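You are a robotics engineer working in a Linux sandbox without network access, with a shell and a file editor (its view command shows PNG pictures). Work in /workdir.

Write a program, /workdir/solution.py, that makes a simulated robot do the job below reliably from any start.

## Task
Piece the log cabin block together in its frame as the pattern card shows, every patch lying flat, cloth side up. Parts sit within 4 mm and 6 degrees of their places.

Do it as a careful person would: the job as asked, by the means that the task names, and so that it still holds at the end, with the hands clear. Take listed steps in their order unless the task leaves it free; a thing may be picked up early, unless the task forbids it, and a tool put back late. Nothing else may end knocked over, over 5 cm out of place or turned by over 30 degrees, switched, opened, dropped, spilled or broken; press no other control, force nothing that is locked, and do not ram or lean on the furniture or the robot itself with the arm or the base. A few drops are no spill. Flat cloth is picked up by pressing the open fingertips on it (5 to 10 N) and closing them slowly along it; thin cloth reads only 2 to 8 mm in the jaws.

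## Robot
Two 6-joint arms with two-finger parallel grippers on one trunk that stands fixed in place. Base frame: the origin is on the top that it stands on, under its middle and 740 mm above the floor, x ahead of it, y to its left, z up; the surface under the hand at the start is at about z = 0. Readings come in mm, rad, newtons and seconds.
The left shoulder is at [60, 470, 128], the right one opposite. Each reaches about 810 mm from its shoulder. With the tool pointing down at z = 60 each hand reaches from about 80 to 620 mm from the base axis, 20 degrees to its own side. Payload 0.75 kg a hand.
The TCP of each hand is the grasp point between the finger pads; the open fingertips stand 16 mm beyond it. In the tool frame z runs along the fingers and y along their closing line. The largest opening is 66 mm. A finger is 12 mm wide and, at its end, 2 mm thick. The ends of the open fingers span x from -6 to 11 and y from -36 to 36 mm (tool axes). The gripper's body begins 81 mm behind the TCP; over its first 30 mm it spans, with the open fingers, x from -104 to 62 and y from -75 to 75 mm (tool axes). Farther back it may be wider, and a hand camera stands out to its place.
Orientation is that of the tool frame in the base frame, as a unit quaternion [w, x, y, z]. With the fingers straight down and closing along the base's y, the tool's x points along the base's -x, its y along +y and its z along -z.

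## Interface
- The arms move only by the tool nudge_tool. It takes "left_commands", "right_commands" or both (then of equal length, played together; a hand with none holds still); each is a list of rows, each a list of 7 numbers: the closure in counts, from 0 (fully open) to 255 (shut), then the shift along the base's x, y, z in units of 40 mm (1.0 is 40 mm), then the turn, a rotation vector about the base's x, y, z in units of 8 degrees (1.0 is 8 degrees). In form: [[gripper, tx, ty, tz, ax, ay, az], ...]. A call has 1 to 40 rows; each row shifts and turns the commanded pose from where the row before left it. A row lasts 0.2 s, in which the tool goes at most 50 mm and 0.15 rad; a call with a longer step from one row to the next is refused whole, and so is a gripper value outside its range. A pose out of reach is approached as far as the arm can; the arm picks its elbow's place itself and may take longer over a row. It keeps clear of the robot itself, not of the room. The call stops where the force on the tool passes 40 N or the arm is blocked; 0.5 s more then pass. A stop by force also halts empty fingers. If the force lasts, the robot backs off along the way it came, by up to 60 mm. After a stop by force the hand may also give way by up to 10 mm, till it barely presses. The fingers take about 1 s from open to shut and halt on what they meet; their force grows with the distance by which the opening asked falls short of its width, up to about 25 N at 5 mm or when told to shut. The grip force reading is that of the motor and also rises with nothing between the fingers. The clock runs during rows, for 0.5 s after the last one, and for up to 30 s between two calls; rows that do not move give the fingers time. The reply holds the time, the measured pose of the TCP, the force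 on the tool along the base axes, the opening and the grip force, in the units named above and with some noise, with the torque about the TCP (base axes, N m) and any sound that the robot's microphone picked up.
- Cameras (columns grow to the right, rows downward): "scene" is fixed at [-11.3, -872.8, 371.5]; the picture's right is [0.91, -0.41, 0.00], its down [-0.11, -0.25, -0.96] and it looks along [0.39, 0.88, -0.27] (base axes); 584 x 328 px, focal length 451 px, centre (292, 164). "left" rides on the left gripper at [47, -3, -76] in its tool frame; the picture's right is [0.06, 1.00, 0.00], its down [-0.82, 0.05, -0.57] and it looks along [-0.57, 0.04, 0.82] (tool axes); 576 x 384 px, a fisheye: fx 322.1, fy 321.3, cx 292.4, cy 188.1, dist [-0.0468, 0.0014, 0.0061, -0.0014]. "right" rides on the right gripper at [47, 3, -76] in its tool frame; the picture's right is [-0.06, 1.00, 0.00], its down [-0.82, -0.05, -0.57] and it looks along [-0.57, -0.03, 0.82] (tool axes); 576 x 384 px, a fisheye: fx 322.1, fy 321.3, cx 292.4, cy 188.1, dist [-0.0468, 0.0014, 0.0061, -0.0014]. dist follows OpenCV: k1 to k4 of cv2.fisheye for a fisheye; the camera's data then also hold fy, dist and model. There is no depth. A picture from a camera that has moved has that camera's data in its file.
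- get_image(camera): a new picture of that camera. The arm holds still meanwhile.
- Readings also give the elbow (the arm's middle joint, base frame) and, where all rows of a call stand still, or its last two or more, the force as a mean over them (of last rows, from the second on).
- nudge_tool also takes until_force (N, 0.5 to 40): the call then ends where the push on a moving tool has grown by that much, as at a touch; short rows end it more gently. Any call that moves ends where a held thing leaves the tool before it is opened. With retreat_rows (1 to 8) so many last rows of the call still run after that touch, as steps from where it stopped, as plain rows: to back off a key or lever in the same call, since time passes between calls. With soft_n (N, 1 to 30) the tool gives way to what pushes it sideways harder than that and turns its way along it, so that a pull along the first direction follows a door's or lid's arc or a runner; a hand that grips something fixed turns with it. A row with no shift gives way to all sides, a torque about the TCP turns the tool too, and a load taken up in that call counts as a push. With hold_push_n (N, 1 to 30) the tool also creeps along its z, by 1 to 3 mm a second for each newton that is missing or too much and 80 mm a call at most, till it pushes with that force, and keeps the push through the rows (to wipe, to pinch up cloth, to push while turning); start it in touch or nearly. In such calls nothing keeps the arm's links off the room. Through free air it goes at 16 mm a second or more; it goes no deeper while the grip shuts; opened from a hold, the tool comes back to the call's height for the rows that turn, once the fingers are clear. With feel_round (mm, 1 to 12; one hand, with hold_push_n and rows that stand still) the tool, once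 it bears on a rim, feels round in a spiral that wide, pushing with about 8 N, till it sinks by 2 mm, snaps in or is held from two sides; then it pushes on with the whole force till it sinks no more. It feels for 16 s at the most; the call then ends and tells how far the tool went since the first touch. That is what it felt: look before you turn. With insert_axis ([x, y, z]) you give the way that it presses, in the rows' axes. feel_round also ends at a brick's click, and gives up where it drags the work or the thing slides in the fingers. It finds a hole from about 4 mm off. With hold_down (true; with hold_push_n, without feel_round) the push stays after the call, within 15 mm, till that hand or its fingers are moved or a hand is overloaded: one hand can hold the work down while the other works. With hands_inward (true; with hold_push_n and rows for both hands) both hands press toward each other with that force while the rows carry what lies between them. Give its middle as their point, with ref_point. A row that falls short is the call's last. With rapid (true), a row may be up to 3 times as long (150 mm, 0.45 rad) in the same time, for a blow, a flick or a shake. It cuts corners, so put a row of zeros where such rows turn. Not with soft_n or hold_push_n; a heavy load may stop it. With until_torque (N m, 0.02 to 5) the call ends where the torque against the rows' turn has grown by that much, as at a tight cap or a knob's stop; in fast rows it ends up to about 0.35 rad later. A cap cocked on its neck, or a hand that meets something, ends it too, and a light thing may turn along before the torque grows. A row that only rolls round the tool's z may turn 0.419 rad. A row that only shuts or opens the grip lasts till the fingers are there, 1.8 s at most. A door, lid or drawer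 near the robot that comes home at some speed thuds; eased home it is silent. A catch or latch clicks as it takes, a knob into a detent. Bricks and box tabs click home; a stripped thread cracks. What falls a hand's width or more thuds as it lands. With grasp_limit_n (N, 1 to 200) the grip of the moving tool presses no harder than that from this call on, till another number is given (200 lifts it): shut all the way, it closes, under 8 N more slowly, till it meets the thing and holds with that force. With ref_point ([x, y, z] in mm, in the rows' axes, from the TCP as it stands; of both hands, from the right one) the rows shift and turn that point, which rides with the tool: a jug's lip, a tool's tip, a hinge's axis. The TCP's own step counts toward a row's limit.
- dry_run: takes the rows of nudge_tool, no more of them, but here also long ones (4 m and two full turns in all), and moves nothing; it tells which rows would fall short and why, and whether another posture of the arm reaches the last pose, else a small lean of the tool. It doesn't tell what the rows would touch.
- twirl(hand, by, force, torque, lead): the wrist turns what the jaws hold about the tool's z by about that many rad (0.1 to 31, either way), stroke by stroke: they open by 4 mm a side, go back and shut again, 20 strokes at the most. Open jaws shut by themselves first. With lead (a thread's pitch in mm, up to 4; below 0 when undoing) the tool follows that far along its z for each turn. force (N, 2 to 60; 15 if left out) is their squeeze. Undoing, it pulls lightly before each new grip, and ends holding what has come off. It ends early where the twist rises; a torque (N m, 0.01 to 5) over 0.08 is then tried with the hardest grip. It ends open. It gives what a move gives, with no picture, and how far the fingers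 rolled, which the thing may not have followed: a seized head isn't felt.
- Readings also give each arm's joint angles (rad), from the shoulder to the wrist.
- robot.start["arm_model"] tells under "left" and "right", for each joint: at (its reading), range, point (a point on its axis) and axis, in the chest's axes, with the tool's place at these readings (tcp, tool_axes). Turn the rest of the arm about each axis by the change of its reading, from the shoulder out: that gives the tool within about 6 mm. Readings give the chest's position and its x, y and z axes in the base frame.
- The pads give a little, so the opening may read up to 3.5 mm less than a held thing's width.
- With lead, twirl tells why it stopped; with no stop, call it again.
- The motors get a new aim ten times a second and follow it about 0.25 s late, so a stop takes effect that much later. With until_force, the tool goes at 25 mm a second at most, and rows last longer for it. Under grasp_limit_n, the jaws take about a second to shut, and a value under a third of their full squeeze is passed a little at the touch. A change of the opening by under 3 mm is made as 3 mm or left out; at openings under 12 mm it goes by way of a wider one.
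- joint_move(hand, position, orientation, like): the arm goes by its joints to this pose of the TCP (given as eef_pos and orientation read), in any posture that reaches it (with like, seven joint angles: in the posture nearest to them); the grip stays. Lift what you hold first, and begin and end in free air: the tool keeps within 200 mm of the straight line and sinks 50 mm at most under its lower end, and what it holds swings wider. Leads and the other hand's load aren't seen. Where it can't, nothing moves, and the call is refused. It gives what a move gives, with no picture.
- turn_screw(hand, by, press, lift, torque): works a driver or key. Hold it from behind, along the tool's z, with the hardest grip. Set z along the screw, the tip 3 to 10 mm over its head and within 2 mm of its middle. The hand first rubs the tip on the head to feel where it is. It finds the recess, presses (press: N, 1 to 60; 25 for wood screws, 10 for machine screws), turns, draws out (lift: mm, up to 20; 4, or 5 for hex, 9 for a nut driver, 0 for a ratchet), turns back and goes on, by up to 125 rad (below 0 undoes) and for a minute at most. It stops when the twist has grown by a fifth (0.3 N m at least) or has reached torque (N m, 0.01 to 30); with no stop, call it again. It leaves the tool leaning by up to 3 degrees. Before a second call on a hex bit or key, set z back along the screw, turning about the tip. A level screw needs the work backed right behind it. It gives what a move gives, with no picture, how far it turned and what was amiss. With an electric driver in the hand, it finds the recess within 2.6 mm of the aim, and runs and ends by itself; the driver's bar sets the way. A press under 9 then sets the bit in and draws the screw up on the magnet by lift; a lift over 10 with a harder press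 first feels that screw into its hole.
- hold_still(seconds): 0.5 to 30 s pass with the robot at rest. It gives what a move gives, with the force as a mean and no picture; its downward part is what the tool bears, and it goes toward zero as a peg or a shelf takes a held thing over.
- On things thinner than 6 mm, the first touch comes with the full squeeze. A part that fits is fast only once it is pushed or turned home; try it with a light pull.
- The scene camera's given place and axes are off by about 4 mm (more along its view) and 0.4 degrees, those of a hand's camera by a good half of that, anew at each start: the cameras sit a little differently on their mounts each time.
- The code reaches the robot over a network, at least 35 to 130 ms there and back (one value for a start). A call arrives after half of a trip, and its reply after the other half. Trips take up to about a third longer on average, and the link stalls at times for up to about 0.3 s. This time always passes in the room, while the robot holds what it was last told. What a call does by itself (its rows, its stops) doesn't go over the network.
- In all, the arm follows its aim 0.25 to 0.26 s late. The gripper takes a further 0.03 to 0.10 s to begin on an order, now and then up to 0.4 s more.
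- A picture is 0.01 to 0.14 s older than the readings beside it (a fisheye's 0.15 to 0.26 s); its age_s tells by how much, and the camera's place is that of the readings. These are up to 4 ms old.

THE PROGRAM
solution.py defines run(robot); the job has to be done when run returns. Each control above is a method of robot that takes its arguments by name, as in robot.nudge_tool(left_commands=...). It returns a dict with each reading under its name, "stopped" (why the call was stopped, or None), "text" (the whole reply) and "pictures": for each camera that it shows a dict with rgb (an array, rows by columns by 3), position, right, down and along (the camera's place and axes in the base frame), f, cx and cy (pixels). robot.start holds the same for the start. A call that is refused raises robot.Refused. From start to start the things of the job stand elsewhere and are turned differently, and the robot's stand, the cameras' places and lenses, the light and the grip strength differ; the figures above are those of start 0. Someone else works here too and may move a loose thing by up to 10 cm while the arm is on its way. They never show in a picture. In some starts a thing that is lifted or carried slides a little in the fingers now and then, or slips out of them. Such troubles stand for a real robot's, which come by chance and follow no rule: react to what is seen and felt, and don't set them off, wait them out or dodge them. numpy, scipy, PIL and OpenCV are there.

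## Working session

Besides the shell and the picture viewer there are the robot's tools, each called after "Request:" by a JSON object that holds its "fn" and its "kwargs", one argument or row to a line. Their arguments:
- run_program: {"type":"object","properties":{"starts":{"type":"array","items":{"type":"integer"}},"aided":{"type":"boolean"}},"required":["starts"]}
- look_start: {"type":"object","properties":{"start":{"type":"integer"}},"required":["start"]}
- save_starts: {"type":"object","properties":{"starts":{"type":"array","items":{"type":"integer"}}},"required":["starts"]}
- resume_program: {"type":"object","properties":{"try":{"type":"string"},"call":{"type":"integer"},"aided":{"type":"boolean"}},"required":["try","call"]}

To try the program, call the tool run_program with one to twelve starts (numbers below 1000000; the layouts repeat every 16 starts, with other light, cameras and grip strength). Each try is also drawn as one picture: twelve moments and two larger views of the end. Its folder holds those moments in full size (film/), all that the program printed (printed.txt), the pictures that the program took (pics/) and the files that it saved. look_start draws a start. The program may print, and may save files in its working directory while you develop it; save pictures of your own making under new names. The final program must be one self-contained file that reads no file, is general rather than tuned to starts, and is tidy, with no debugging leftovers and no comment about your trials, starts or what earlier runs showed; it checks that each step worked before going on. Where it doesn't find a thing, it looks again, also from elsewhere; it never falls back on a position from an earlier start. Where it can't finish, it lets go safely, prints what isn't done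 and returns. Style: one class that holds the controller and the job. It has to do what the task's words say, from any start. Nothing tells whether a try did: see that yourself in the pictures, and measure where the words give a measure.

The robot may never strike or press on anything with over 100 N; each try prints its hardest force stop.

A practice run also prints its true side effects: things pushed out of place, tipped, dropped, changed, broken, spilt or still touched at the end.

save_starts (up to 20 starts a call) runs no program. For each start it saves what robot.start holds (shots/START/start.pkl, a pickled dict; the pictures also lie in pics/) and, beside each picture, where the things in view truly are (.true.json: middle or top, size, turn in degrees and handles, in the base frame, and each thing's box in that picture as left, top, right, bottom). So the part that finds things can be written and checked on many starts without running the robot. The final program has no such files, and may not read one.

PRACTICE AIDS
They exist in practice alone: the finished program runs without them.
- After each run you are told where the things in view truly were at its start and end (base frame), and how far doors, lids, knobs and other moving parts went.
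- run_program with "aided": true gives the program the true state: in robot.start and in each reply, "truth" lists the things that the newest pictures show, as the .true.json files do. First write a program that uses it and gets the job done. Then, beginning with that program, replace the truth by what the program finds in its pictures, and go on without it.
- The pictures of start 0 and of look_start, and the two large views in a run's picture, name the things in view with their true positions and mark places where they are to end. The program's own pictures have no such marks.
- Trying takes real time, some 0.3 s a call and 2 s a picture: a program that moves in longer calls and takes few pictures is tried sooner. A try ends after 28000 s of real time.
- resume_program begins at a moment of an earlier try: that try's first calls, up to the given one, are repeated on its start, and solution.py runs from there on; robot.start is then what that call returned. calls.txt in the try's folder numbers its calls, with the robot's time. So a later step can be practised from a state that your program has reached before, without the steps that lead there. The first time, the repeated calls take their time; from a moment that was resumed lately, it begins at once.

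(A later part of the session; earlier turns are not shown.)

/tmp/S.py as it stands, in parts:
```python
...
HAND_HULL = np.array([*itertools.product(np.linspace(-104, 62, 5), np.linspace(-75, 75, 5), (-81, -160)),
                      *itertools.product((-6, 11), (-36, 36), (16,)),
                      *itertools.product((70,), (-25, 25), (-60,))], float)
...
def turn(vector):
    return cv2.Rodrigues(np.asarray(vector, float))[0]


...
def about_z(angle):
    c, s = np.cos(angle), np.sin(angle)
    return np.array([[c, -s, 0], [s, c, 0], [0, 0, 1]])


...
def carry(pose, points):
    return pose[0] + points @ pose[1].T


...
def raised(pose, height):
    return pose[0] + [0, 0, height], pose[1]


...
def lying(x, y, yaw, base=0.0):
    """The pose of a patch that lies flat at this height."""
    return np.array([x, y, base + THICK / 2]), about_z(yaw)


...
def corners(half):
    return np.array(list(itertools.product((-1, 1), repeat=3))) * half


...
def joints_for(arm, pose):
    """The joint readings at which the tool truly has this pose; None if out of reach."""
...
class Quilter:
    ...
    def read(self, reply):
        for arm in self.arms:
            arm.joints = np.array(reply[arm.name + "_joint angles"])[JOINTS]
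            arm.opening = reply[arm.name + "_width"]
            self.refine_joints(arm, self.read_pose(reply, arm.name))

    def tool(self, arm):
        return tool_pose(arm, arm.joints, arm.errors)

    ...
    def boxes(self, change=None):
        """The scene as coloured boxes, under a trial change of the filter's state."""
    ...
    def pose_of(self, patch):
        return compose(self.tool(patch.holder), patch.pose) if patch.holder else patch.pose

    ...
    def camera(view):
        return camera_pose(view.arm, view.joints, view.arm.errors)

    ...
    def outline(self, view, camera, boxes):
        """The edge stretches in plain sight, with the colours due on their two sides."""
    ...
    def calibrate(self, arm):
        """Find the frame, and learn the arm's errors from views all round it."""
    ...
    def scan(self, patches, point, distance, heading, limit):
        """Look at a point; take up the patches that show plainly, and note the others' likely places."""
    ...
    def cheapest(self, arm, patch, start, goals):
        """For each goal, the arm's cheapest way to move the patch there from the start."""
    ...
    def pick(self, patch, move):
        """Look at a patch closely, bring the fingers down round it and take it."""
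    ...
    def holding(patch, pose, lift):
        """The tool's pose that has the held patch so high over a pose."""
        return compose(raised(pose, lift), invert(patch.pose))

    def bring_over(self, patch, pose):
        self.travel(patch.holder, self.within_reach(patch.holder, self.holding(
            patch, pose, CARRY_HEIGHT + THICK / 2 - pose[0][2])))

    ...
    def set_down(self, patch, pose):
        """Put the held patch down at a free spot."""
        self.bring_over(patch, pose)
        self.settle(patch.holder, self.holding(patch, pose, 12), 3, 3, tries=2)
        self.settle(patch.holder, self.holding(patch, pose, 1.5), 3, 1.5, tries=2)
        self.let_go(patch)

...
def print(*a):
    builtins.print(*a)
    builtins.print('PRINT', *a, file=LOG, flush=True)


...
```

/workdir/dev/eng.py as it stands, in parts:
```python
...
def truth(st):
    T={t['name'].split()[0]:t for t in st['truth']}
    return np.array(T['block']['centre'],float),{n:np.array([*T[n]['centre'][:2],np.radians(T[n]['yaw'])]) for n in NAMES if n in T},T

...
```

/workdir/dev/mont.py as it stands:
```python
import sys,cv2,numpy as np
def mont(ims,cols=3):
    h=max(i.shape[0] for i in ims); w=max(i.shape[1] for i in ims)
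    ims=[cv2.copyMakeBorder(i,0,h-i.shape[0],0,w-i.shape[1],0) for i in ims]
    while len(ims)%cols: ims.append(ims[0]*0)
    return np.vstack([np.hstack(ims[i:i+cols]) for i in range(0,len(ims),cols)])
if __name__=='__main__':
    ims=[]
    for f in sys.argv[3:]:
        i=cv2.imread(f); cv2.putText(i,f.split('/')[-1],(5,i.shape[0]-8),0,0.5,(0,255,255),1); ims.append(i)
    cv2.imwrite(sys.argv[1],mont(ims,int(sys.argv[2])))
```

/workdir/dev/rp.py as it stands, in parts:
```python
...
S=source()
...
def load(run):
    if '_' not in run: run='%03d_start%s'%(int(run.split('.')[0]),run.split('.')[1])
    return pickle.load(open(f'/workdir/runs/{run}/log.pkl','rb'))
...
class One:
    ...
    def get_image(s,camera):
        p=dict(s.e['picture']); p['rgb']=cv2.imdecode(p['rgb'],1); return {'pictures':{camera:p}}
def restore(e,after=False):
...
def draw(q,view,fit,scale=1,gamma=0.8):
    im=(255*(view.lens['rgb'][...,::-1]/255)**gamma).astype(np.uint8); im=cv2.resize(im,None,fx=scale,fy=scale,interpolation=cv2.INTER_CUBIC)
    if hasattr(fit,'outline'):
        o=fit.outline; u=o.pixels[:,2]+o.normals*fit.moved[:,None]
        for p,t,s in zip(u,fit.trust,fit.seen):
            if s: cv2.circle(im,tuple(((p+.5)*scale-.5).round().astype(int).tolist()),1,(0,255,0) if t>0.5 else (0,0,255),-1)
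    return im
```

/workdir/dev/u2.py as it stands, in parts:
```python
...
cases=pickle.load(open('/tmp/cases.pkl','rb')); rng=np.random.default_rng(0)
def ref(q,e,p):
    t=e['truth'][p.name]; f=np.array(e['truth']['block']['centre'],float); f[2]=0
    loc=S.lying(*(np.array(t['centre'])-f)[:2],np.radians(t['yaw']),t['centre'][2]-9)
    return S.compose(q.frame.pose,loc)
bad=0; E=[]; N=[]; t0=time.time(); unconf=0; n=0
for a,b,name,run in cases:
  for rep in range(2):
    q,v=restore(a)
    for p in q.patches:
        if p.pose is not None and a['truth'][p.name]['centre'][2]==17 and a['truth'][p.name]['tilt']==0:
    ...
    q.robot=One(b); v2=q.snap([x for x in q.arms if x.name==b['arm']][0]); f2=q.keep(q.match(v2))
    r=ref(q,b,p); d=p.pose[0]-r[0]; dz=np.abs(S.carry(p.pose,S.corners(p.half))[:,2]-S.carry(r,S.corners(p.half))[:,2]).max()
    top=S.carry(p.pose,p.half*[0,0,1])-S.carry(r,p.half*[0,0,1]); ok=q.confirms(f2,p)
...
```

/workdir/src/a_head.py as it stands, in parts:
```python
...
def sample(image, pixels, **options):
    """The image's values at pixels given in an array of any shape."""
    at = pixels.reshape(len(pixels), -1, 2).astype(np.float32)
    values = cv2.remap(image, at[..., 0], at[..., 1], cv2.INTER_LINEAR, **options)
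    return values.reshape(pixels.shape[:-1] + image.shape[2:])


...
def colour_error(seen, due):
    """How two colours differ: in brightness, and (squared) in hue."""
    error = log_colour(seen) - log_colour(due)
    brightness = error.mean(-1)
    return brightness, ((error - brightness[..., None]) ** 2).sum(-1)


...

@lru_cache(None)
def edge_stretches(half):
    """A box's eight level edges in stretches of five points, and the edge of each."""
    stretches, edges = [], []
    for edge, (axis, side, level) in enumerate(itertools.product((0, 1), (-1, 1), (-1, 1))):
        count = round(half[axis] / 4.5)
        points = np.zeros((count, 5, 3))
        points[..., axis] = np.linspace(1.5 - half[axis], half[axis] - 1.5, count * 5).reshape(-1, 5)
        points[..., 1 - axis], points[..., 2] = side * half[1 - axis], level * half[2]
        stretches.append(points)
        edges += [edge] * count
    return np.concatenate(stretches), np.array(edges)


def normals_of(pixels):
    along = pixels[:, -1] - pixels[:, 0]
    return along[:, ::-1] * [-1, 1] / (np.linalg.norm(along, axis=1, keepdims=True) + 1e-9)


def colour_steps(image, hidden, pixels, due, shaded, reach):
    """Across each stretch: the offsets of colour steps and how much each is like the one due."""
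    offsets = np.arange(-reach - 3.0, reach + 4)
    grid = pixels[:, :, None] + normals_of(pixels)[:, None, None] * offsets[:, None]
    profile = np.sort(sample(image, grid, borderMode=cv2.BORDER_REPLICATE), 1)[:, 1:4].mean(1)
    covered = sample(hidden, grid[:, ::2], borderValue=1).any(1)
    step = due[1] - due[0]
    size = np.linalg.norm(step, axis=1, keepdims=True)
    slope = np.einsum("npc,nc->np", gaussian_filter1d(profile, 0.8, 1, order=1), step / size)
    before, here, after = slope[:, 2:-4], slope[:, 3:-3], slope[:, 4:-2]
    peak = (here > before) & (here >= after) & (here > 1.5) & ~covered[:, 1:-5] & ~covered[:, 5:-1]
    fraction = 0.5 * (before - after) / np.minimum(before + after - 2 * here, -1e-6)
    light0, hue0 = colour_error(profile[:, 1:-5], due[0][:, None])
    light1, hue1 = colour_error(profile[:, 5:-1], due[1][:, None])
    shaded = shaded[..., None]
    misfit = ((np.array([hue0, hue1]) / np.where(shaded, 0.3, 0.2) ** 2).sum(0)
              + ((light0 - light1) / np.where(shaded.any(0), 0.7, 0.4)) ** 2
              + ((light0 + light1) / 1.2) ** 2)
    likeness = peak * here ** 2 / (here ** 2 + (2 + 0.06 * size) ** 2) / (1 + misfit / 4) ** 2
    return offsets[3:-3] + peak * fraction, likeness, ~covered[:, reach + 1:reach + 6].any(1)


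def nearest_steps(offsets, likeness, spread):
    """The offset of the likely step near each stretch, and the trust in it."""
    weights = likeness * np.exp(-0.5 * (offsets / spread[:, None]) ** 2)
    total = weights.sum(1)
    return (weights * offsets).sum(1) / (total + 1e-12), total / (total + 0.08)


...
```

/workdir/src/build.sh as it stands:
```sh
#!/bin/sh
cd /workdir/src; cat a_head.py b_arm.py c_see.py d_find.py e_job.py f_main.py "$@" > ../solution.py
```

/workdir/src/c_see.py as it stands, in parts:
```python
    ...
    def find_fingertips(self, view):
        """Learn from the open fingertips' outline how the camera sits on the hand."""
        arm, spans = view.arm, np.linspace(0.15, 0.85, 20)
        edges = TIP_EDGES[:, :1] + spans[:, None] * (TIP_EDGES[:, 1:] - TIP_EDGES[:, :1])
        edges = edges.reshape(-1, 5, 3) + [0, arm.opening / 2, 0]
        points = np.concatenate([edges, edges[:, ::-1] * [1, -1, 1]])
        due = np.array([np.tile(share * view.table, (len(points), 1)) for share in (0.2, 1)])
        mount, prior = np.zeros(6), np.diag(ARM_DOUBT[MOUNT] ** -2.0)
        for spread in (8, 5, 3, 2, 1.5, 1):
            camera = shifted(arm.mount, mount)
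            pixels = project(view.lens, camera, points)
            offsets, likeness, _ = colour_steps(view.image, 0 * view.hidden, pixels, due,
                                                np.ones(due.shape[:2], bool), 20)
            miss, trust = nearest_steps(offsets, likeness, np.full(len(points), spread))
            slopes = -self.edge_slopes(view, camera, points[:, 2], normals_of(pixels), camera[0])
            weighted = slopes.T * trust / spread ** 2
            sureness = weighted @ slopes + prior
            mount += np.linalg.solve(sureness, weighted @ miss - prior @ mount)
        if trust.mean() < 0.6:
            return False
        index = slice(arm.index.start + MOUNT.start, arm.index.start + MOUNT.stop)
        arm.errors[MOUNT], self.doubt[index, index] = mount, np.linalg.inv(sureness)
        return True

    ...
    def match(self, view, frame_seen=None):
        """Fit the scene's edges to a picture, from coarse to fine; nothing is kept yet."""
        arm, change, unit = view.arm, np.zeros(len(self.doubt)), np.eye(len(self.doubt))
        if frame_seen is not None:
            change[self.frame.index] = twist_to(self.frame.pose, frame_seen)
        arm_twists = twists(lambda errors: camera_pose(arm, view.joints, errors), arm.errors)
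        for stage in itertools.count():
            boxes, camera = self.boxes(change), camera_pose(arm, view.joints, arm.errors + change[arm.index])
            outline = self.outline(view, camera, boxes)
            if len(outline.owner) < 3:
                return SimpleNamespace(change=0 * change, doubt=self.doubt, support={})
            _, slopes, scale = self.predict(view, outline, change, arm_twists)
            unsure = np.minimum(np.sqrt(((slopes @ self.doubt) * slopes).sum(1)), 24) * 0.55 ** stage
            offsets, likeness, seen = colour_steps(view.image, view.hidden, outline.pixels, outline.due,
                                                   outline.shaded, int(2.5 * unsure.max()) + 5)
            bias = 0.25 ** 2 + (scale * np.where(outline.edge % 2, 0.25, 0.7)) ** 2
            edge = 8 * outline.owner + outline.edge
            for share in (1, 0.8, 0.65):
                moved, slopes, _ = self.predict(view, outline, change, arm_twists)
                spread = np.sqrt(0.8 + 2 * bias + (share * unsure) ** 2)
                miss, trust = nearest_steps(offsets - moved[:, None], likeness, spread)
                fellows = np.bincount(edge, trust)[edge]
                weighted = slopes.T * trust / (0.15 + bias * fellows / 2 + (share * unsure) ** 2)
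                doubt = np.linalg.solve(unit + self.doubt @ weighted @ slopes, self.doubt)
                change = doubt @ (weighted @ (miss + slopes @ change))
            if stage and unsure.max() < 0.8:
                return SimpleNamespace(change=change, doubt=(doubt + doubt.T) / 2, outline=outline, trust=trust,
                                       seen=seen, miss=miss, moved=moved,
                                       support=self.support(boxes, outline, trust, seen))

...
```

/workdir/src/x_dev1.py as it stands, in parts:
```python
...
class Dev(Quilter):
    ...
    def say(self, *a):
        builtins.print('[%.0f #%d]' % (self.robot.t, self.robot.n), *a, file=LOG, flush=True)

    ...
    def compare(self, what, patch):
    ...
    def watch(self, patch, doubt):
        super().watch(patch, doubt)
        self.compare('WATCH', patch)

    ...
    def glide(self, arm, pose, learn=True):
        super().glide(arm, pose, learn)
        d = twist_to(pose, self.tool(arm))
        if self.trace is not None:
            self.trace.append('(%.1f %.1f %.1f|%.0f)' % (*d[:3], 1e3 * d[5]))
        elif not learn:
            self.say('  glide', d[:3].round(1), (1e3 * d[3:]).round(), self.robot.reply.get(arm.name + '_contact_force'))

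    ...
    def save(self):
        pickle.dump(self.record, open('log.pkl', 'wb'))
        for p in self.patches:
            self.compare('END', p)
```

```bash
cd /workdir/src; cp -r /workdir/src /workdir/src_v10; python3 - <<'EOF'
s=open('a_head.py').read()
a=s.index('@lru_cache(None)\ndef edge_stretches'); b=s.index('def nearest_steps')
new='''@lru_cache(None)
def edge_stretches(half):
    """A box's eight level edges in stretches of five points, clockwise, and the edge of each."""
    stretches, edges = [], []
    for edge, (axis, side, level) in enumerate(itertools.product((0, 1), (-1, 1), (-1, 1))):
        count, end = round(half[axis] / 4.5), side * (1 - 2 * axis) * (half[axis] - 1.5)
        points = np.zeros((count, 5, 3))
        points[..., axis] = np.linspace(-end, end, count * 5).reshape(-1, 5)
        points[..., 1 - axis], points[..., 2] = side * half[1 - axis], level * half[2]
        stretches.append(points)
        edges += [edge] * count
    return np.concatenate(stretches), np.array(edges)


def normals_of(pixels):
    along = pixels[:, -1] - pixels[:, 0]
    return along[:, ::-1] * [1, -1] / (np.linalg.norm(along, axis=1, keepdims=True) + 1e-9)


import os
K=dict(g0=2.0,g1=0.02,hi=0.15,li=0.5,ho=0.2,floor=0.15,dark=0.9,sm=0.7,back=2,bs=0.25,bb=0.7,tr=0.08,med=1,sat=0.1)
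K.update(eval('dict(%s)'%os.environ.get('K','')))


def colour_steps(image, hidden, pixels, due, shaded, reach):
    """Across each stretch: the offsets of colour steps, and how likely the inner colour ends there."""
    offsets = np.arange(-reach - 3.0, reach + 4)
    grid = pixels[:, :, None] + normals_of(pixels)[:, None, None] * offsets[:, None]
    profile = np.sort(sample(image, grid, borderMode=cv2.BORDER_REPLICATE), 1)[:, K['med']:5-K['med']].mean(1)
    covered = sample(hidden, grid[:, ::2], borderValue=1).any(1)
    slope = np.linalg.norm(gaussian_filter1d(profile, K['sm'], 1, order=1), axis=-1)
    before, here, after = slope[:, 2:-4], slope[:, 3:-3], slope[:, 4:-2]
    peak = (here > before) & (here >= after) & (here > 1.5) & ~covered[:, 1:-5] & ~covered[:, 5:-1]
    fraction = 0.5 * (before - after) / np.minimum(before + after - 2 * here, -1e-6)
    inner, outer = profile[:, 1:-5], profile[:, 5:-1]
    light0, hue0 = colour_error(inner, due[0][:, None])
    light1, hue1 = colour_error(outer, due[1][:, None])
    shaded = shaded[..., None]
    loose = np.where(shaded, 1.6, 1)
    inside = (hue0 / K['hi'] ** 2 + (light0 / K['li']) ** 2) / loose[0] ** 2
    outside = (hue1 / K['ho'] ** 2 + ((light1 - light0) / 0.4) ** 2) / loose[1] ** 2
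    darkening = -colour_error(outer, inner)[0]
    seam = np.clip(darkening / K['dark'], 0, 1) * ~shaded[0]
    size = np.linalg.norm(due[0], axis=1, keepdims=True)
    likeness = (peak * here ** 2 / (here ** 2 + (K['g0'] + K['g1'] * size) ** 2) / (1 + inside / 4) ** 2
                * np.maximum(np.maximum(1 / (1 + outside / 4) ** 2, seam), K['floor']))
    return offsets[3:-3] + peak * fraction, likeness, ~covered[:, reach + 1:reach + 6].any(1)


'''
s=s[:a]+new+s[b:]
s=s.replace("total / (total + 0.08)","total / (total + K['tr'])")
open('a_head.py','w').write(s)
EOF
cd ../dev; cat > u3.py <<'EOF'
from rp import *
e=pickle.load(open('/tmp/cases.pkl','rb'))[5][1]; q,v=restore(e); B=q.boxes(); o=q.outline(v,q.camera(v),B)
own=np.array([np.array(B[i].colour)*v.table for i in o.owner]); top=o.edge%2==1
print(np.mean(np.abs(o.due[0]-own)[top].max(1)<1),np.mean(np.abs(o.due[1]-own)[top].max(1)<1))
EOF
python3 u3.py; OMP_NUM_THREADS=1 python3 u2.py v
```

```text
1.0 0.0
10.4 72 74 black [ 1.2  0.8 -1.1] dz 3.9 True ['bla:888-']
10.4 72 74 black [ 1.1  1.9 -1.1] dz 4.9 True ['bla:988-']
10.4 99 101 brown [-0.   0.2  3.2] dz 5.0 True ['bro:-7-9']
10.4 99 101 brown [ 0.9 -0.1  1.5] dz 4.1 True ['bro:-7-9']
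10.4 104 106 brown [-0.2 -0.1 -0.5] dz 1.6 False []
10.4 104 106 brown [-0.2 -0.2 -0.7] dz 1.9 False []
10.4 252 255 blue [-0.1  1.5 -0.4] dz 3.3 True ['blu:-878']
10.4 379 382 green [0.3 1.2 0.7] dz 3.2 True ['gre:5868']
10.4 480 482 green [0.3 0.3 1.4] dz 5.0 True ['gre:6569']
10.4 498 500 green [ 0.9  1.9 -1.9] dz 5.3 True ['gre:8887']
10.4 498 500 green [ 0.9  2.  -2.1] dz 5.3 True ['gre:8887']
10.4 507 510 green [ 0.5  1.4 -0.5] dz 4.5 True ['gre:8588']
10.4 507 510 green [ 0.5  1.4 -0.6] dz 4.7 True ['gre:8488']
10.7 66 68 black [-1.6 -4.1 -6.1] dz 9.8 True ['bla:878-']
10.7 66 68 black [-1.6 -4.3 -6.1] dz 9.7 True ['bla:877-']
10.0 523 526 black [-2.3  2.2 -1.1] dz 6.4 True ['bla:8778']
10.0 523 526 black [-2.3  2.1 -1.2] dz 6.5 True ['bla:8778']
10.0 528 530 black [ 4.7  1.2 -5. ] dz 9.9 True ['bla:777-']
10.0 528 530 black [ 1.5 -3.6 -2.3] dz 3.1 True ['bla:887-']
10.0 537 539 black [ 0.3 -1.   1.5] dz 3.4 True ['bla:8788']
10.0 537 539 black [ 0.3 -0.9  1.5] dz 3.4 True ['bla:8788']
10.0 542 544 black [-2.2 -0.6 -1.7] dz 3.9 True ['bla:87--']
10.0 542 544 black [-2.2 -0.6 -1.7] dz 3.9 True ['bla:87--']
10.0 551 553 black [-2.3  3.7 -5.2] dz 6.8 True ['bla:87--']
10.0 551 553 black [-2.3  3.6 -5.2] dz 6.7 True ['bla:87--']
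10.0 1350 1352 purple [-0.6 -2.   0. ] dz 2.6 True ['pur:7828']
10.0 1355 1357 purple [-0.9 -0.6 -0.3] dz 2.3 False []
10.0 1355 1357 purple [-0.9 -0.6 -0.4] dz 2.2 False []
n 144 bad 28 unconf 4 rms xy [0.8  1.03] dz med/90/max [1.  4.  9.9] others med/99/max [0.53 1.46 2.15] 41s
```

```bash
cd /workdir/dev; python3 - <<'EOF'
s=open('u2.py').read()
s=s.replace("for a,b,name,run in cases:\n","ims=[]\nfor a,b,name,run in cases:\n  if (run,a['n']) in [('10.4',104),('10.0',1355)]: continue\n")
s=s.replace("    r=ref(q,b,p);","    if rep==0 and str(a['n']) in sys.argv: ims+=[draw(q,v,f1,1.7),draw(q,v2,f2,1.7)]\n    r=ref(q,b,p);")
s+="if ims: cv2.imwrite('/workdir/pics/a.png',mont(ims,2))\n"
open('u2.py','w').write(s)
EOF
OMP_NUM_THREADS=1 python3 u2.py 66 523 | tail -1
```

```text
n 140 bad 25 unconf 1 rms xy [0.8  0.96] dz med/90/max [ 1.   4.6 12.5] others med/99/max [0.52 1.44 2.01] 36s
```

View /workdir/pics/a.png

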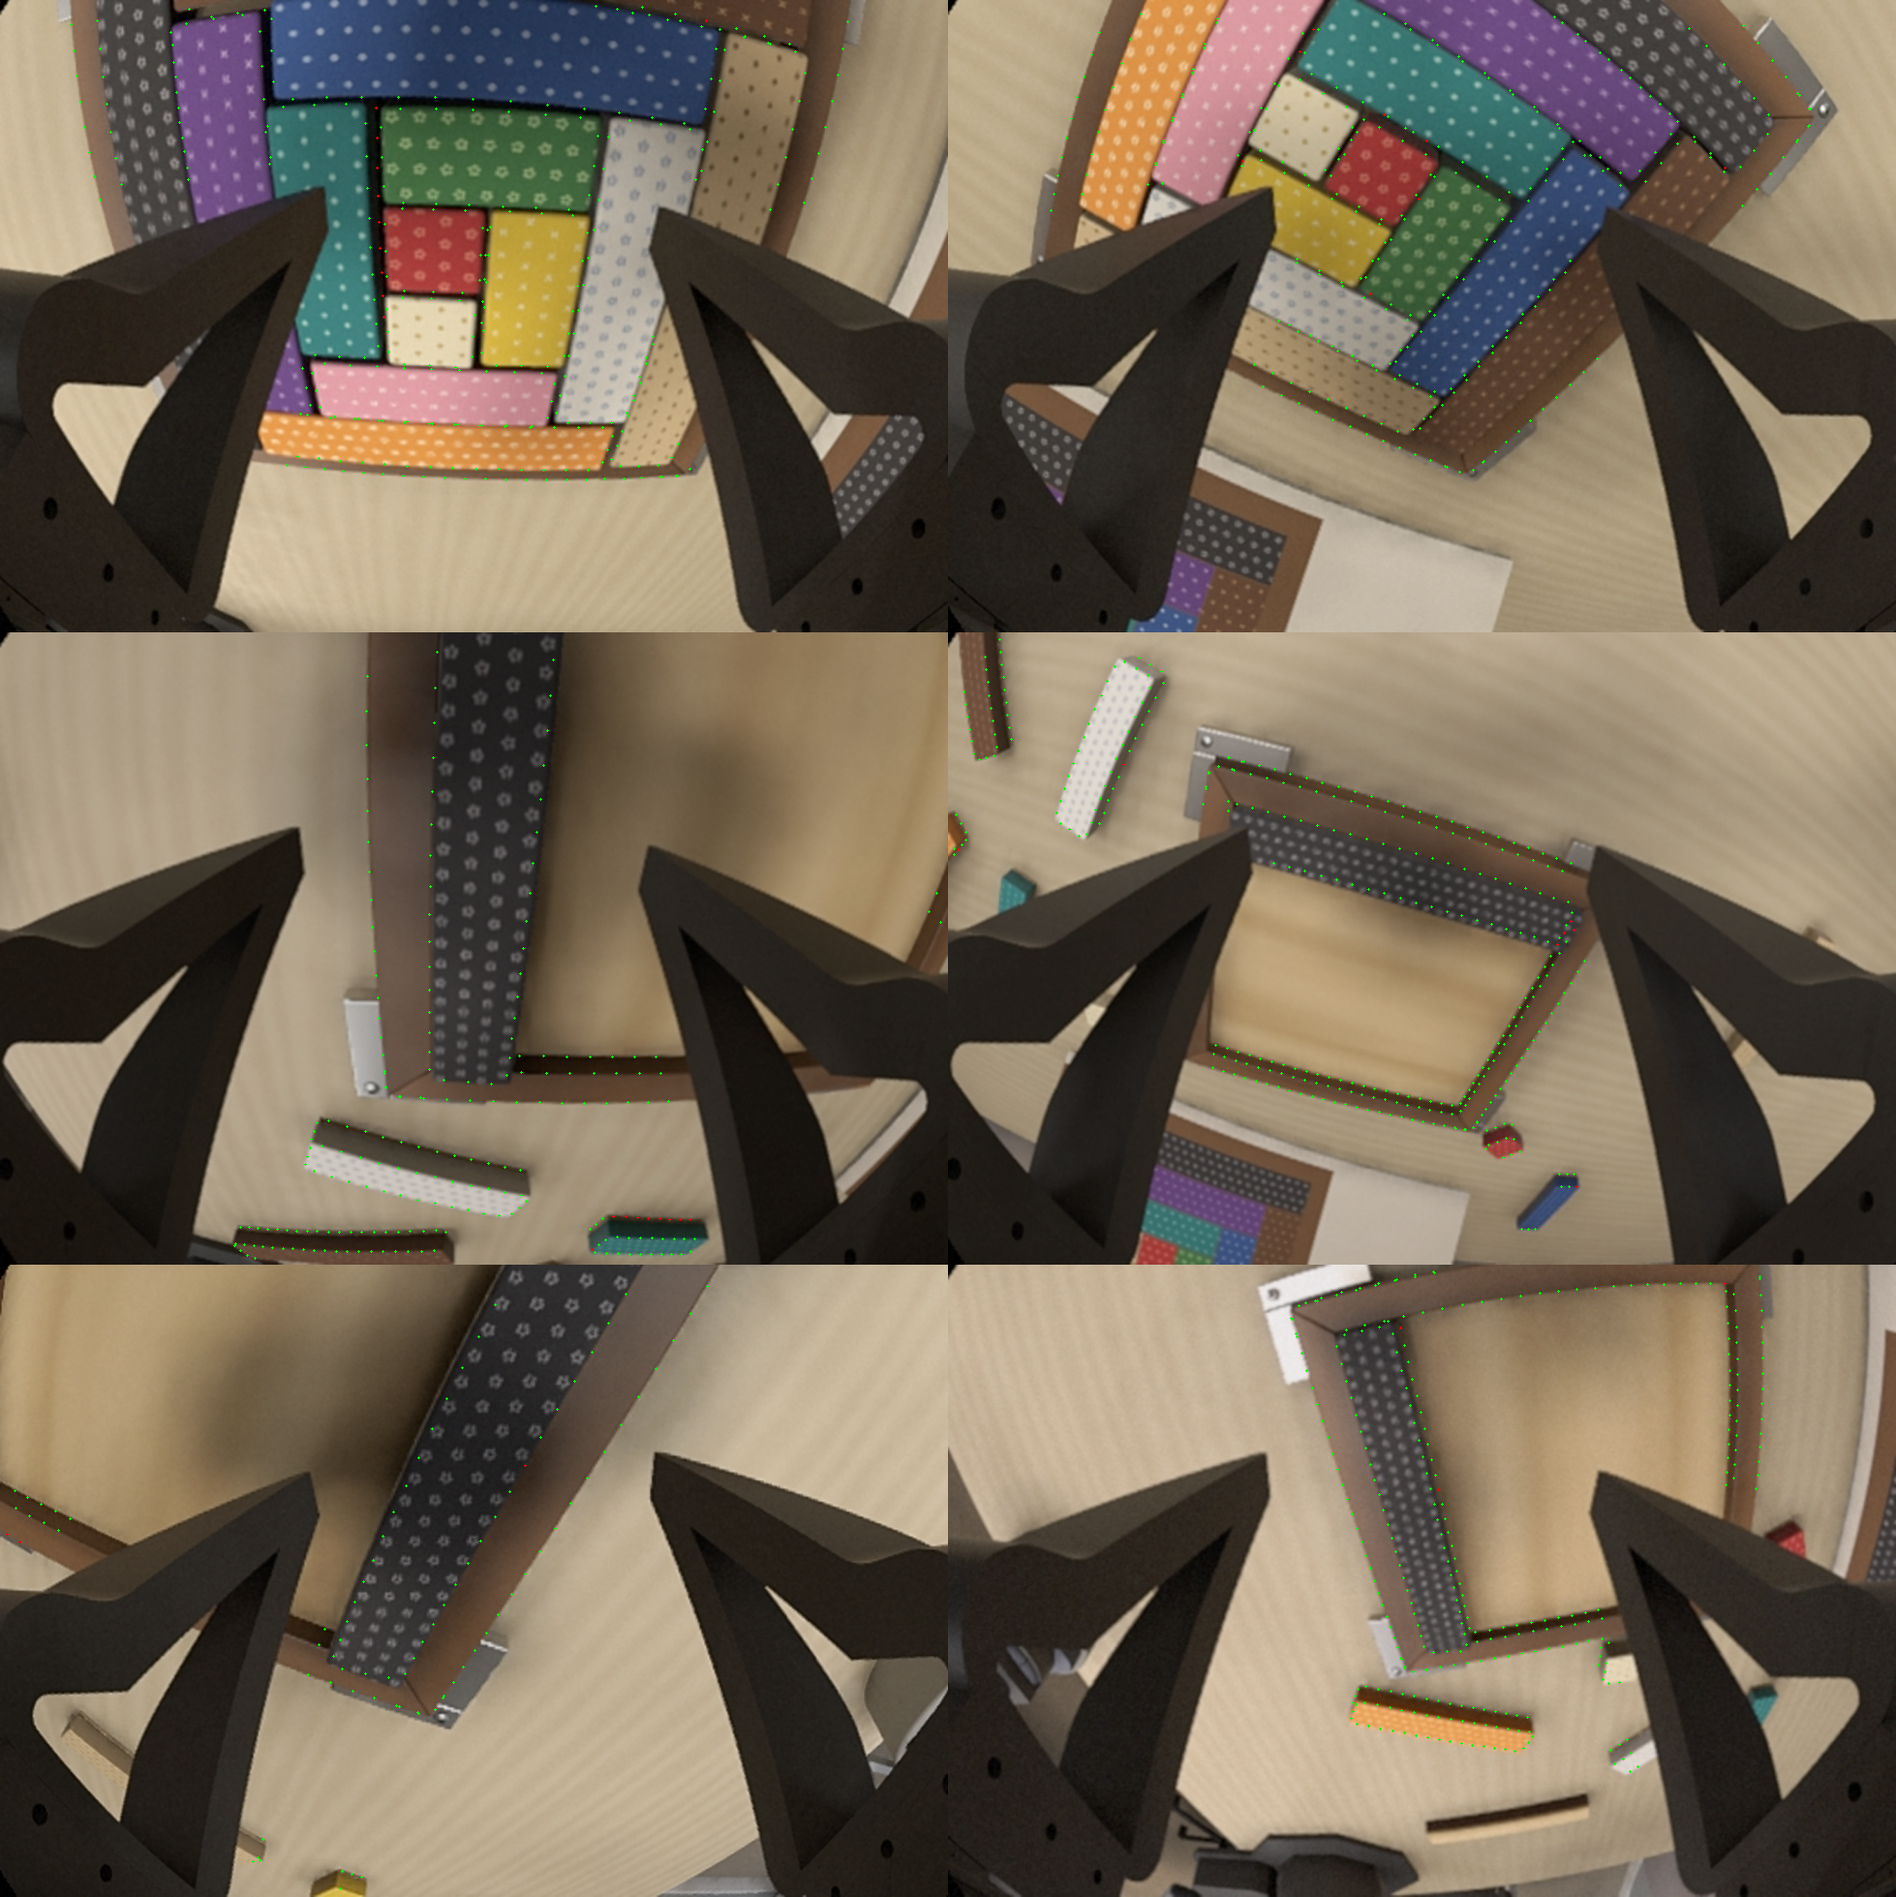

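```bash
cd /workdir/src; python3 - <<'EOF'
s=open('a_head.py').read()
s=s.replace("""    grid = pixels[:, :, None] + normals_of(pixels)[:, None, None] * offsets[:, None]
    profile = np.sort(sample(image, grid, borderMode=cv2.BORDER_REPLICATE), 1)[:, K['med']:5-K['med']].mean(1)
    covered = sample(hidden, grid[:, ::2], borderValue=1).any(1)
""","""    points = np.concatenate([pixels, (pixels[:, 1:] + pixels[:, :-1]) / 2], 1)
    grid = points[:, :, None] + normals_of(pixels)[:, None, None] * offsets[:, None]
    ranked = np.sort(sample(image, grid, borderMode=cv2.BORDER_REPLICATE), 1)
    pale = due[0].min(1) > K['pale']
    profile = np.where(pale[:, None, None], ranked[:, K['p0']:K['p1']].mean(1), ranked[:, K['d0']:K['d1']].mean(1))
    covered = sample(hidden, grid[:, :5:2], borderValue=1).any(1)
""")
s=s.replace("med=1,","pale=100,p0=4,p1=7,d0=1,d1=3,g2=0.06,")
s=s.replace("""    likeness = (peak * here ** 2 / (here ** 2 + (K['g0'] + K['g1'] * size) ** 2) / (1 + inside / 4) ** 2
                * np.maximum(np.maximum(1 / (1 + outside / 4) ** 2, seam), K['floor']))
""","""    contrast = np.linalg.norm(due[1] - due[0], axis=1, keepdims=True)
    strong = lambda least: here ** 2 / (here ** 2 + (K['g0'] + least) ** 2)
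    likeness = (peak / (1 + inside / 4) ** 2
                * np.maximum(strong(K['g2'] * contrast) * np.maximum(1 / (1 + outside / 4) ** 2, K['floor']), seam * strong(K['g1'] * size)))
""")
open('a_head.py','w').write(s)
s=open('c_see.py').read()
s=s.replace("bias = 0.25 ** 2 + (scale * np.where(outline.edge % 2, 0.25, 0.7)) ** 2","bias = 0.25 ** 2 + (scale * np.where(outline.edge % 2, K['bs'], K['bb'])) ** 2")
open('c_see.py','w').write(s)
EOF
cd ../dev; export OMP_NUM_THREADS=1; python3 u2.py v; cat > sweep.sh <<'EOF'
#!/bin/bash
# sweep.sh script K1 K2 ...
s=$1; shift
printf '%s\n' "$@" | OMP_NUM_THREADS=1 xargs -P2 -I{} sh -c 'echo "{}: $(K="{}" python3 '$s' | tail -1)"'
EOF
chmod +x sweep.sh; ./sweep.sh u2.py d0=0,d1=3 d0=2,d1=4 floor=0.05 dark=0.6 li=0.35 li=0.7 hi=0.1 sm=0.5 bs=0.4 g2=0.1
```

```text
10.4 162 164 beige [1.  0.7 0.5] dz 3.5 True ['bei:699-']
10.7 124 126 beige [ 0.1 -1.7 -1.9] dz 3.6 True ['bei:9999']
10.0 64 66 black [-0.2 -0.7  1.4] dz 3.2 True ['bla:888-']
10.0 528 530 black [ 0.2  3.4 -0.5] dz 2.2 False ['bla:774-']
10.0 528 530 black [ 0.   6.7 -0.1] dz 1.8 False ['bla:771-']
10.0 537 539 black [-2.2 -1.   1.3] dz 4.1 True ['bla:7688']
10.0 537 539 black [-2.2 -0.9  1.4] dz 4.4 True ['bla:7688']
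10.0 542 544 black [-1.3 -0.9 -0.2] dz 2.3 True ['bla:85--']
10.0 542 544 black [-1.3 -1.  -0.2] dz 2.3 True ['bla:85--']
n 140 bad 9 unconf 2 rms xy [0.54 0.85] dz med/90/max [0.8 2.1 4.4] others med/99/max [0.52 1.34 1.68] 40s
d0=2,d1=4: n 140 bad 10 unconf 0 rms xy [0.59 0.59] dz med/90/max [ 0.8  2.4 13. ] others med/99/max [0.51 1.34 1.77] 40s
d0=0,d1=3: n 140 bad 8 unconf 2 rms xy [0.54 0.74] dz med/90/max [0.8 2.3 3.8] others med/99/max [0.52 1.35 1.93] 41s
floor=0.05: n 140 bad 12 unconf 2 rms xy [0.65 0.94] dz med/90/max [ 0.8  2.2 10.3] others med/99/max [0.52 1.34 1.68] 38s
dark=0.6: n 140 bad 11 unconf 2 rms xy [0.69 0.96] dz med/90/max [ 0.8  2.4 10. ] others med/99/max [0.52 1.35 1.81] 40s
li=0.35: n 140 bad 10 unconf 3 rms xy [0.55 1.  ] dz med/90/max [ 0.8  2.3 11.3] others med/99/max [0.52 1.37 1.8 ] 38s
li=0.7: n 140 bad 10 unconf 2 rms xy [0.55 0.96] dz med/90/max [0.8 2.3 6.2] others med/99/max [0.52 1.35 1.68] 39s
hi=0.1: n 140 bad 8 unconf 1 rms xy [0.55 0.81] dz med/90/max [0.8 2.3 5.4] others med/99/max [0.52 1.34 1.68] 42s
sm=0.5: n 140 bad 8 unconf 2 rms xy [0.54 0.74] dz med/90/max [0.8 2.3 5. ] others med/99/max [0.51 1.36 1.93] 39s
g2=0.1: n 140 bad 9 unconf 1 rms xy [0.65 0.91] dz med/90/max [0.8 2.3 9.9] others med/99/max [0.52 1.34 1.68] 37s
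bs=0.4: n 140 bad 14 unconf 0 rms xy [0.55 0.64] dz med/90/max [0.8 2.8 7.5] others med/99/max [0.5 1.3 1.7] 38s
```

```bash
cd /workdir/dev; sed -i "s/d0=1,d1=3/d0=0,d1=3/; s/hi=0.15/hi=0.12/; s/sm=0.7/sm=0.6/" ../src/a_head.py; sed -i "s/if rep==0 and str(a\['n'\]) in sys.argv/if rep==0 and run+':'+str(a['n']) in sys.argv/; s/,1.7)/,1.3)/g" u2.py; OMP_NUM_THREADS=1 python3 u2.py 10.0:528 10.0:537
```

```text
10.4 162 164 beige [ 4.1  5.8 -7.7] dz 9.8 True ['bei:8---']
10.4 162 164 beige [ 1.1  3.6 -1.6] dz 4.6 True ['bei:88--']
10.7 124 126 beige [ 0.1 -1.7 -2. ] dz 3.8 True ['bei:9999']
10.0 528 530 black [ 1.3  0.4 -3.1] dz 5.7 True ['bla:678-']
10.0 528 530 black [ 1.3  1.3 -3.3] dz 4.9 True ['bla:678-']
10.0 537 539 black [-2.  -1.2  0.6] dz 3.6 True ['bla:7688']
10.0 537 539 black [-2.1 -1.   1.1] dz 3.6 True ['bla:7588']
n 140 bad 7 unconf 0 rms xy [0.65 0.8 ] dz med/90/max [0.8 2.3 9.8] others med/99/max [0.51 1.34 1.78] 35s
```

View /workdir/pics/a.png

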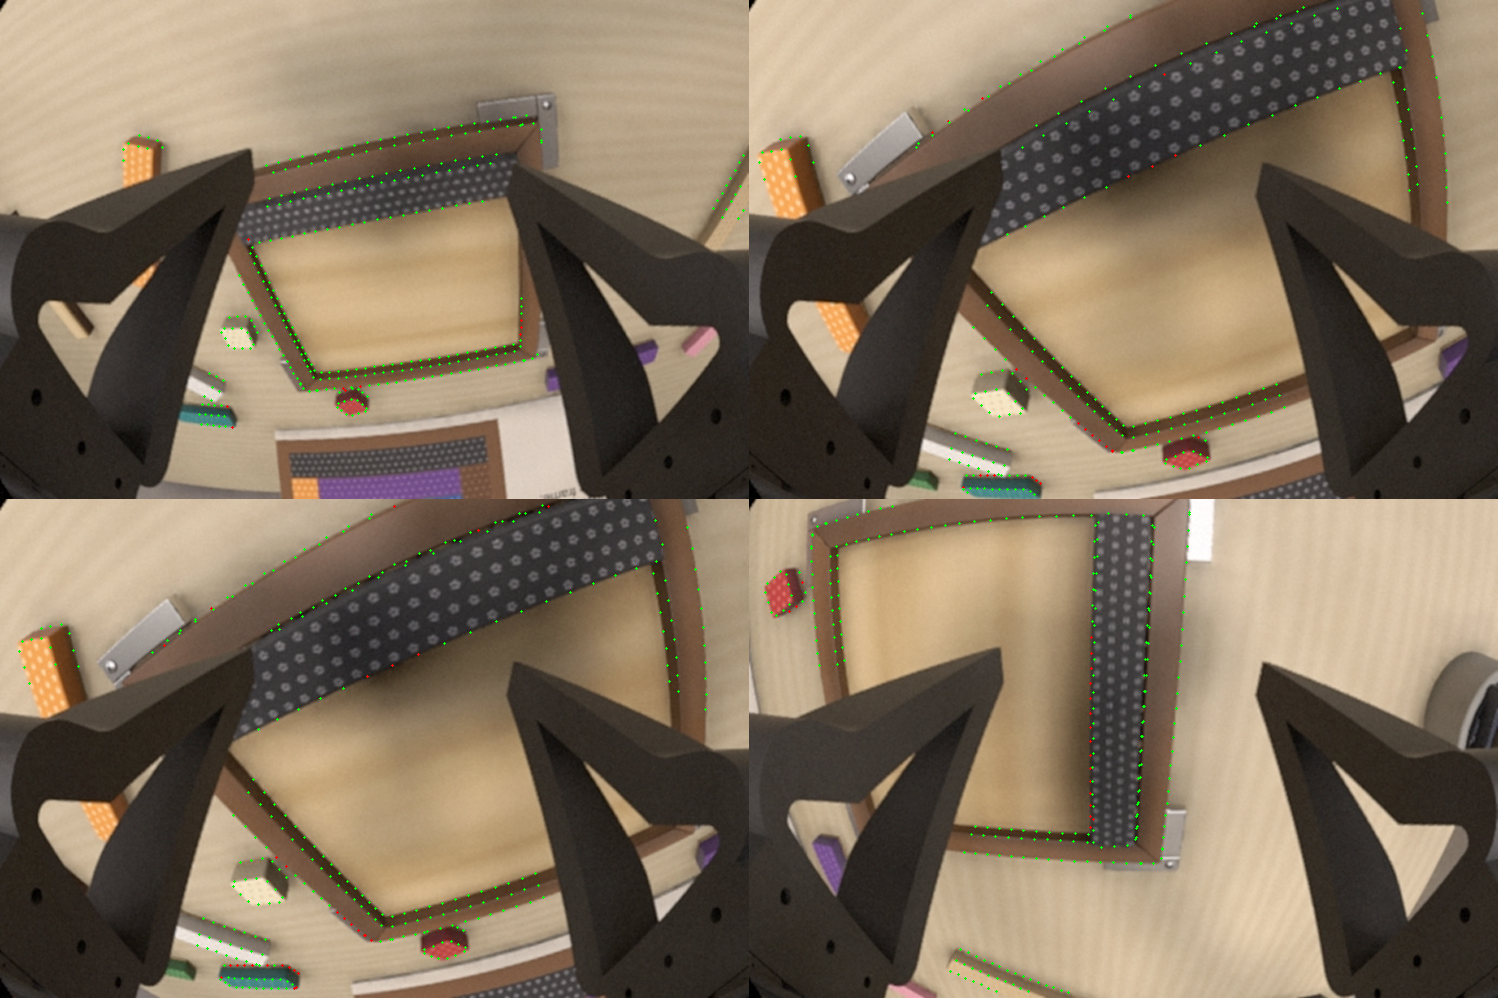

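```bash
cd /workdir/dev; cat > u4.py <<'EOF'
from rp import *
for run in ['10.4','10.7']:
    for e in load(run)[:12]:
        q,v=restore(e); old=e.get('after',{}).get('errors',[None,None])[e['arm']=='right']
        ok=q.find_fingertips(v); print(run,e['n'],e['arm'],ok,(v.arm.errors[S.MOUNT]*[1,1,1,1e3,1e3,1e3]).round(1),None if old is None else (old[S.MOUNT]*[1,1,1,1e3,1e3,1e3]).round(1))
EOF
sed -i 's/for share in (0.2, 1)\])/for share in (0.2, 1)])/; s/points = np.concatenate(\[edges, edges\[:, ::-1\] \* \[1, -1, 1\]\])/points = np.concatenate([edges[:, ::-1], edges * [1, -1, 1]])/' ../src/c_see.py; python3 u4.py
```

```text
10.4 3 left True [-0.2 -1.7 -2.2  1.5 -0.8 -0.4] [-0.2 -1.8 -2.2  1.1 -1.1 -0.6]
10.4 5 left True [-0.  -1.6 -3.  -0.3 -0.5  0.8] [-0.2 -2.3 -2.2 -3.6 -0.7 -1.9]
10.4 7 left True [-0.2 -1.8 -2.   1.6 -0.8 -1.1] [ 0.  -2.5 -2.  -5.9 -3.5 -2.6]
10.4 9 left True [-0.2 -1.7 -2.2  1.6 -0.8 -0.9] [ 0.1 -2.6 -2.  -6.3 -4.2 -2.7]
10.4 11 left True [-0.2 -1.7 -2.   2.8 -0.6 -1.9] None
10.4 14 right True [ 1.1  1.2 -2.1 -2.7  0.2  2.6] [ 1.1  1.1 -2.1 -3.5 -0.2  2.3]
10.4 16 right True [ 1.2  1.1 -2.5 -2.1  0.4  2.3] [ 1.3  1.1 -2.  -3.6 -3.   2.2]
10.4 18 right True [ 1.1  1.2 -2.3 -2.4  0.   2.5] [ 1.5  0.5 -1.9 -8.4 -5.3  0.7]
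10.4 20 right True [ 1.1  1.3 -2.4 -1.7 -0.1  2.1] [ 1.4  0.5 -1.9 -8.6 -4.9  0.8]
10.4 22 right True [ 1.1  1.2 -2.2 -2.8  0.2  2.8] [ 1.4  0.5 -1.9 -8.5 -4.7  0.6]
10.4 24 right True [ 1.1  1.2 -2.1 -2.8  0.1  2.8] [ 1.4  0.6 -1.9 -8.  -4.4  0.7]
10.4 26 right True [ 1.1  1.2 -2.1 -2.8  0.   2.9] [ 1.4  0.6 -1.9 -7.6 -4.   0.8]
10.7 3 left True [-0.6  1.4  3.2 -0.6  0.1 -0.6] [-0.5  1.4  3.2 -0.4 -0.5 -0.9]
10.7 5 left True [-0.3  1.6  2.  -3.3  0.3  1.4] [-0.8  0.6  3.1 -7.7  2.4 -3.1]
10.7 7 left True [-0.5  1.4  2.7 -1.7  0.3 -0.4] [-0.4  1.   3.4 -4.7 -2.6 -2.1]
10.7 9 left True [-0.6  1.4  3.1 -0.8  0.  -0.5] [-0.4  1.   3.4 -4.7 -3.  -2.1]
10.7 11 left True [-0.6  1.4  3.1 -0.6  0.2 -0.8] None
10.7 13 left True [-0.6  1.3  3.3 -0.9  0.2 -1. ] None
10.7 16 right True [-0.7  0.7 -1.4 -0.8 -0.7  0.1] [-0.7  0.9 -1.2  1.1 -0.6  0.7]
10.7 18 right True [-0.6  0.8 -1.4 -0.5 -0.8  0.5] [-0.5  1.1 -1.1  3.4 -3.4  1.5]
10.7 20 right True [-0.6  0.7 -1.4 -0.6 -0.8 -0.1] [-0.3  1.  -1.   2.  -5.6  1.1]
10.7 22 right True [-0.6  0.7 -1.5 -0.4 -0.9 -0.3] [-0.3  1.1 -1.   2.7 -5.2  1.4]
10.7 24 right True [-0.6  0.7 -1.4 -0.8 -0.8  0.4] [-0.4  1.  -1.1  1.7 -4.7  1.1]
10.7 26 right True [-0.6  0.7 -1.4 -0.6 -0.9 -0. ] [-0.4  0.9 -1.1  0.7 -4.4  0.8]
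```

```bash
cd /workdir/src; cat > x_run3.py <<'EOF'


def about_x(a):
    return turn([a, 0, 0])


def run(robot):
    q = Dev(robot)
    try:
        left, right = q.arms
        q.calibrate(right)
        p = q.patches[9]
        p.last = np.array(q.robot.truth[p.name]['centre'], float)
        p.last = None
        q.scan([p], np.array([*q.robot.truth[p.name]['centre'][:2], 18.0]), 300, None, 0.5)
        q.compare('FOUND', p)
        spot = lying(330, -430, np.radians(55))
        move = next(q.cheapest(right, p, p.pose, [spot]))
        q.pick(p, move)
        q.bring_over(p, move.goal)
        q.watch(p, 2)
        for sense in (-1, 1):
          for deg in (45, 55, 62, 70):
            axes = about_z(np.radians(55)) @ about_x(sense * np.radians(deg)) @ about_z(-np.radians(55)) @ move.goal[1]
            low = (corners(p.half) @ axes.T)[:, 2].min()
            goal = (np.array([330, -430, -low]), axes)
            j = joints_for(right, q.holding(p, goal, 0))
            q.say('ROLL', sense, deg, j)
            if j is None:
                continue
            q.glide(right, raised(q.tool(right), 30))
            q.glide(right, q.holding(p, goal, 70))
            for lift in (45, 35, 28, 22, 17, 12, 8, 4, 1, -2):
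                q.glide(right, q.holding(p, goal, lift), learn=lift > 40)
                got = carry(q.pose_of(p), corners(p.half))[:, 2].min()
                q.say(' lift', lift, 'got %.1f' % got, 'hull low %.1f' % carry(q.tool(right), HAND_HULL)[:, 2].min())
                if got > lift + 5:
                    break
            q.robot.get_image(camera='scene')
            q.compare('ROLLED', p)
            q.glide(right, q.holding(p, goal, 70))
        q.set_down(p, move.goal)
    except Exception:
        print(traceback.format_exc())
    finally:
        q.save()
EOF
./build.sh x_dev1.py x_run3.py
```

```text
(no output)
```

Request:
{"fn": "run_program", "kwargs": {
  "starts": [4],
  "aided": true
}}

```text
start 4: the program ran to its end; ended at 85 s after 61 calls; force stops 1, the hardest at 45 N; side effects: lc orange is still touched; picture: runs/011_start4/film.png
truly, at the start (base frame, mm): red patch square middle [269.0, 434.0, 9.0], turned 37.0 degrees; cream patch square middle [467.0, -151.0, 9.0], turned -58.0 degrees; yellow patch strip middle [549.0, 300.0, 9.0], turned -172.0 degrees; green patch strip middle [520.0, -265.0, 9.0], turned -102.0 degrees; teal patch strip middle [369.0, -218.0, 9.0], turned 9.0 degrees; pink patch strip middle [412.0, 345.0, 9.0], turned 80.0 degrees; white patch strip middle [248.0, -190.0, 9.0], turned -19.0 degrees; blue patch strip middle [316.0, 311.0, 9.0], turned 113.0 degrees; purple patch strip middle [437.0, 494.0, 9.0], turned 63.0 degrees; orange patch strip middle [209.0, -348.0, 9.0], turned 122.0 degrees; beige patch strip middle [206.0, 302.0, 9.0], turned 64.0 degrees; brown patch strip middle [182.0, -34.0, 9.0], turned 72.0 degrees; black patch strip middle [417.0, 201.0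, 9.0], turned 9.0 degrees; block frame middle [360.0, 5.0, 9.0], turned -90.0 degrees; pattern card middle [657.0, 14.0, 133.0], turned -90.0 degrees
truly, at the end (base frame, mm): red patch square middle [269.0, 434.0, 9.0], turned 37.0 degrees; cream patch square middle [467.0, -151.0, 9.0], turned -58.0 degrees; yellow patch strip middle [549.0, 300.0, 9.0], turned -172.0 degrees; green patch strip middle [520.0, -265.0, 9.0], turned -102.0 degrees; teal patch strip middle [369.0, -218.0, 9.0], turned 9.0 degrees; pink patch strip middle [412.0, 345.0, 9.0], turned 80.0 degrees; white patch strip middle [248.0, -190.0, 9.0], turned -19.0 degrees; blue patch strip middle [316.0, 311.0, 9.0], turned 113.0 degrees; purple patch strip middle [437.0, 494.0, 9.0], turned 63.0 degrees; orange patch strip middle [334.0, -432.0, 26.0], turned 56.0 degrees; beige patch strip middle [206.0, 302.0, 9.0], turned 64.0 degrees; brown patch strip middle [182.0, -34.0, 9.0], turned 72.0 degrees; black patch strip middle [417.0, 201.0, 9.0], turned 9.0 degrees; block frame middle [360.0, 5.0, 9.0], turned -90.0 degrees
Traceback (most recent call last):
  File "solution.py", line 1594, in run
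    q.glide(right, q.holding(p, goal, lift), learn=lift > 40)
    ~~~~~~~^^^^^^^^^^^^^^^^^^^^^^^^^^^^^^^^^^^^^^^^^^^^^^^^^^
  File "solution.py", line 1545, in glide
    super().glide(arm, pose, learn)
    ~~~~~~~~~~~~~^^^^^^^^^^^^^^^^^^
  File "solution.py", line 530, in glide
    self.follow(arm, np.linspace(arm.joints, goal, count + 1)[1:], learn)
    ~~~~~~~~~~~^^^^^^^^^^^^^^^^^^^^^^^^^^^^^^^^^^^^^^^^^^^^^^^^^^^^^^^^^^
  File "solution.py", line 468, in follow
    self.play(arm, rows)
    ~~~~~~~~~^^^^^^^^^^^
  File "solution.py", line 445, in play
    raise Trouble(f"the {arm.name} arm {reply['stopped']}")
<run_path>.Trouble: the right arm stopped in row 2 (right hand): the force on the tool passed its limit at 45 N (the readings are from after the stop); the commanded pose is now the measured one
```

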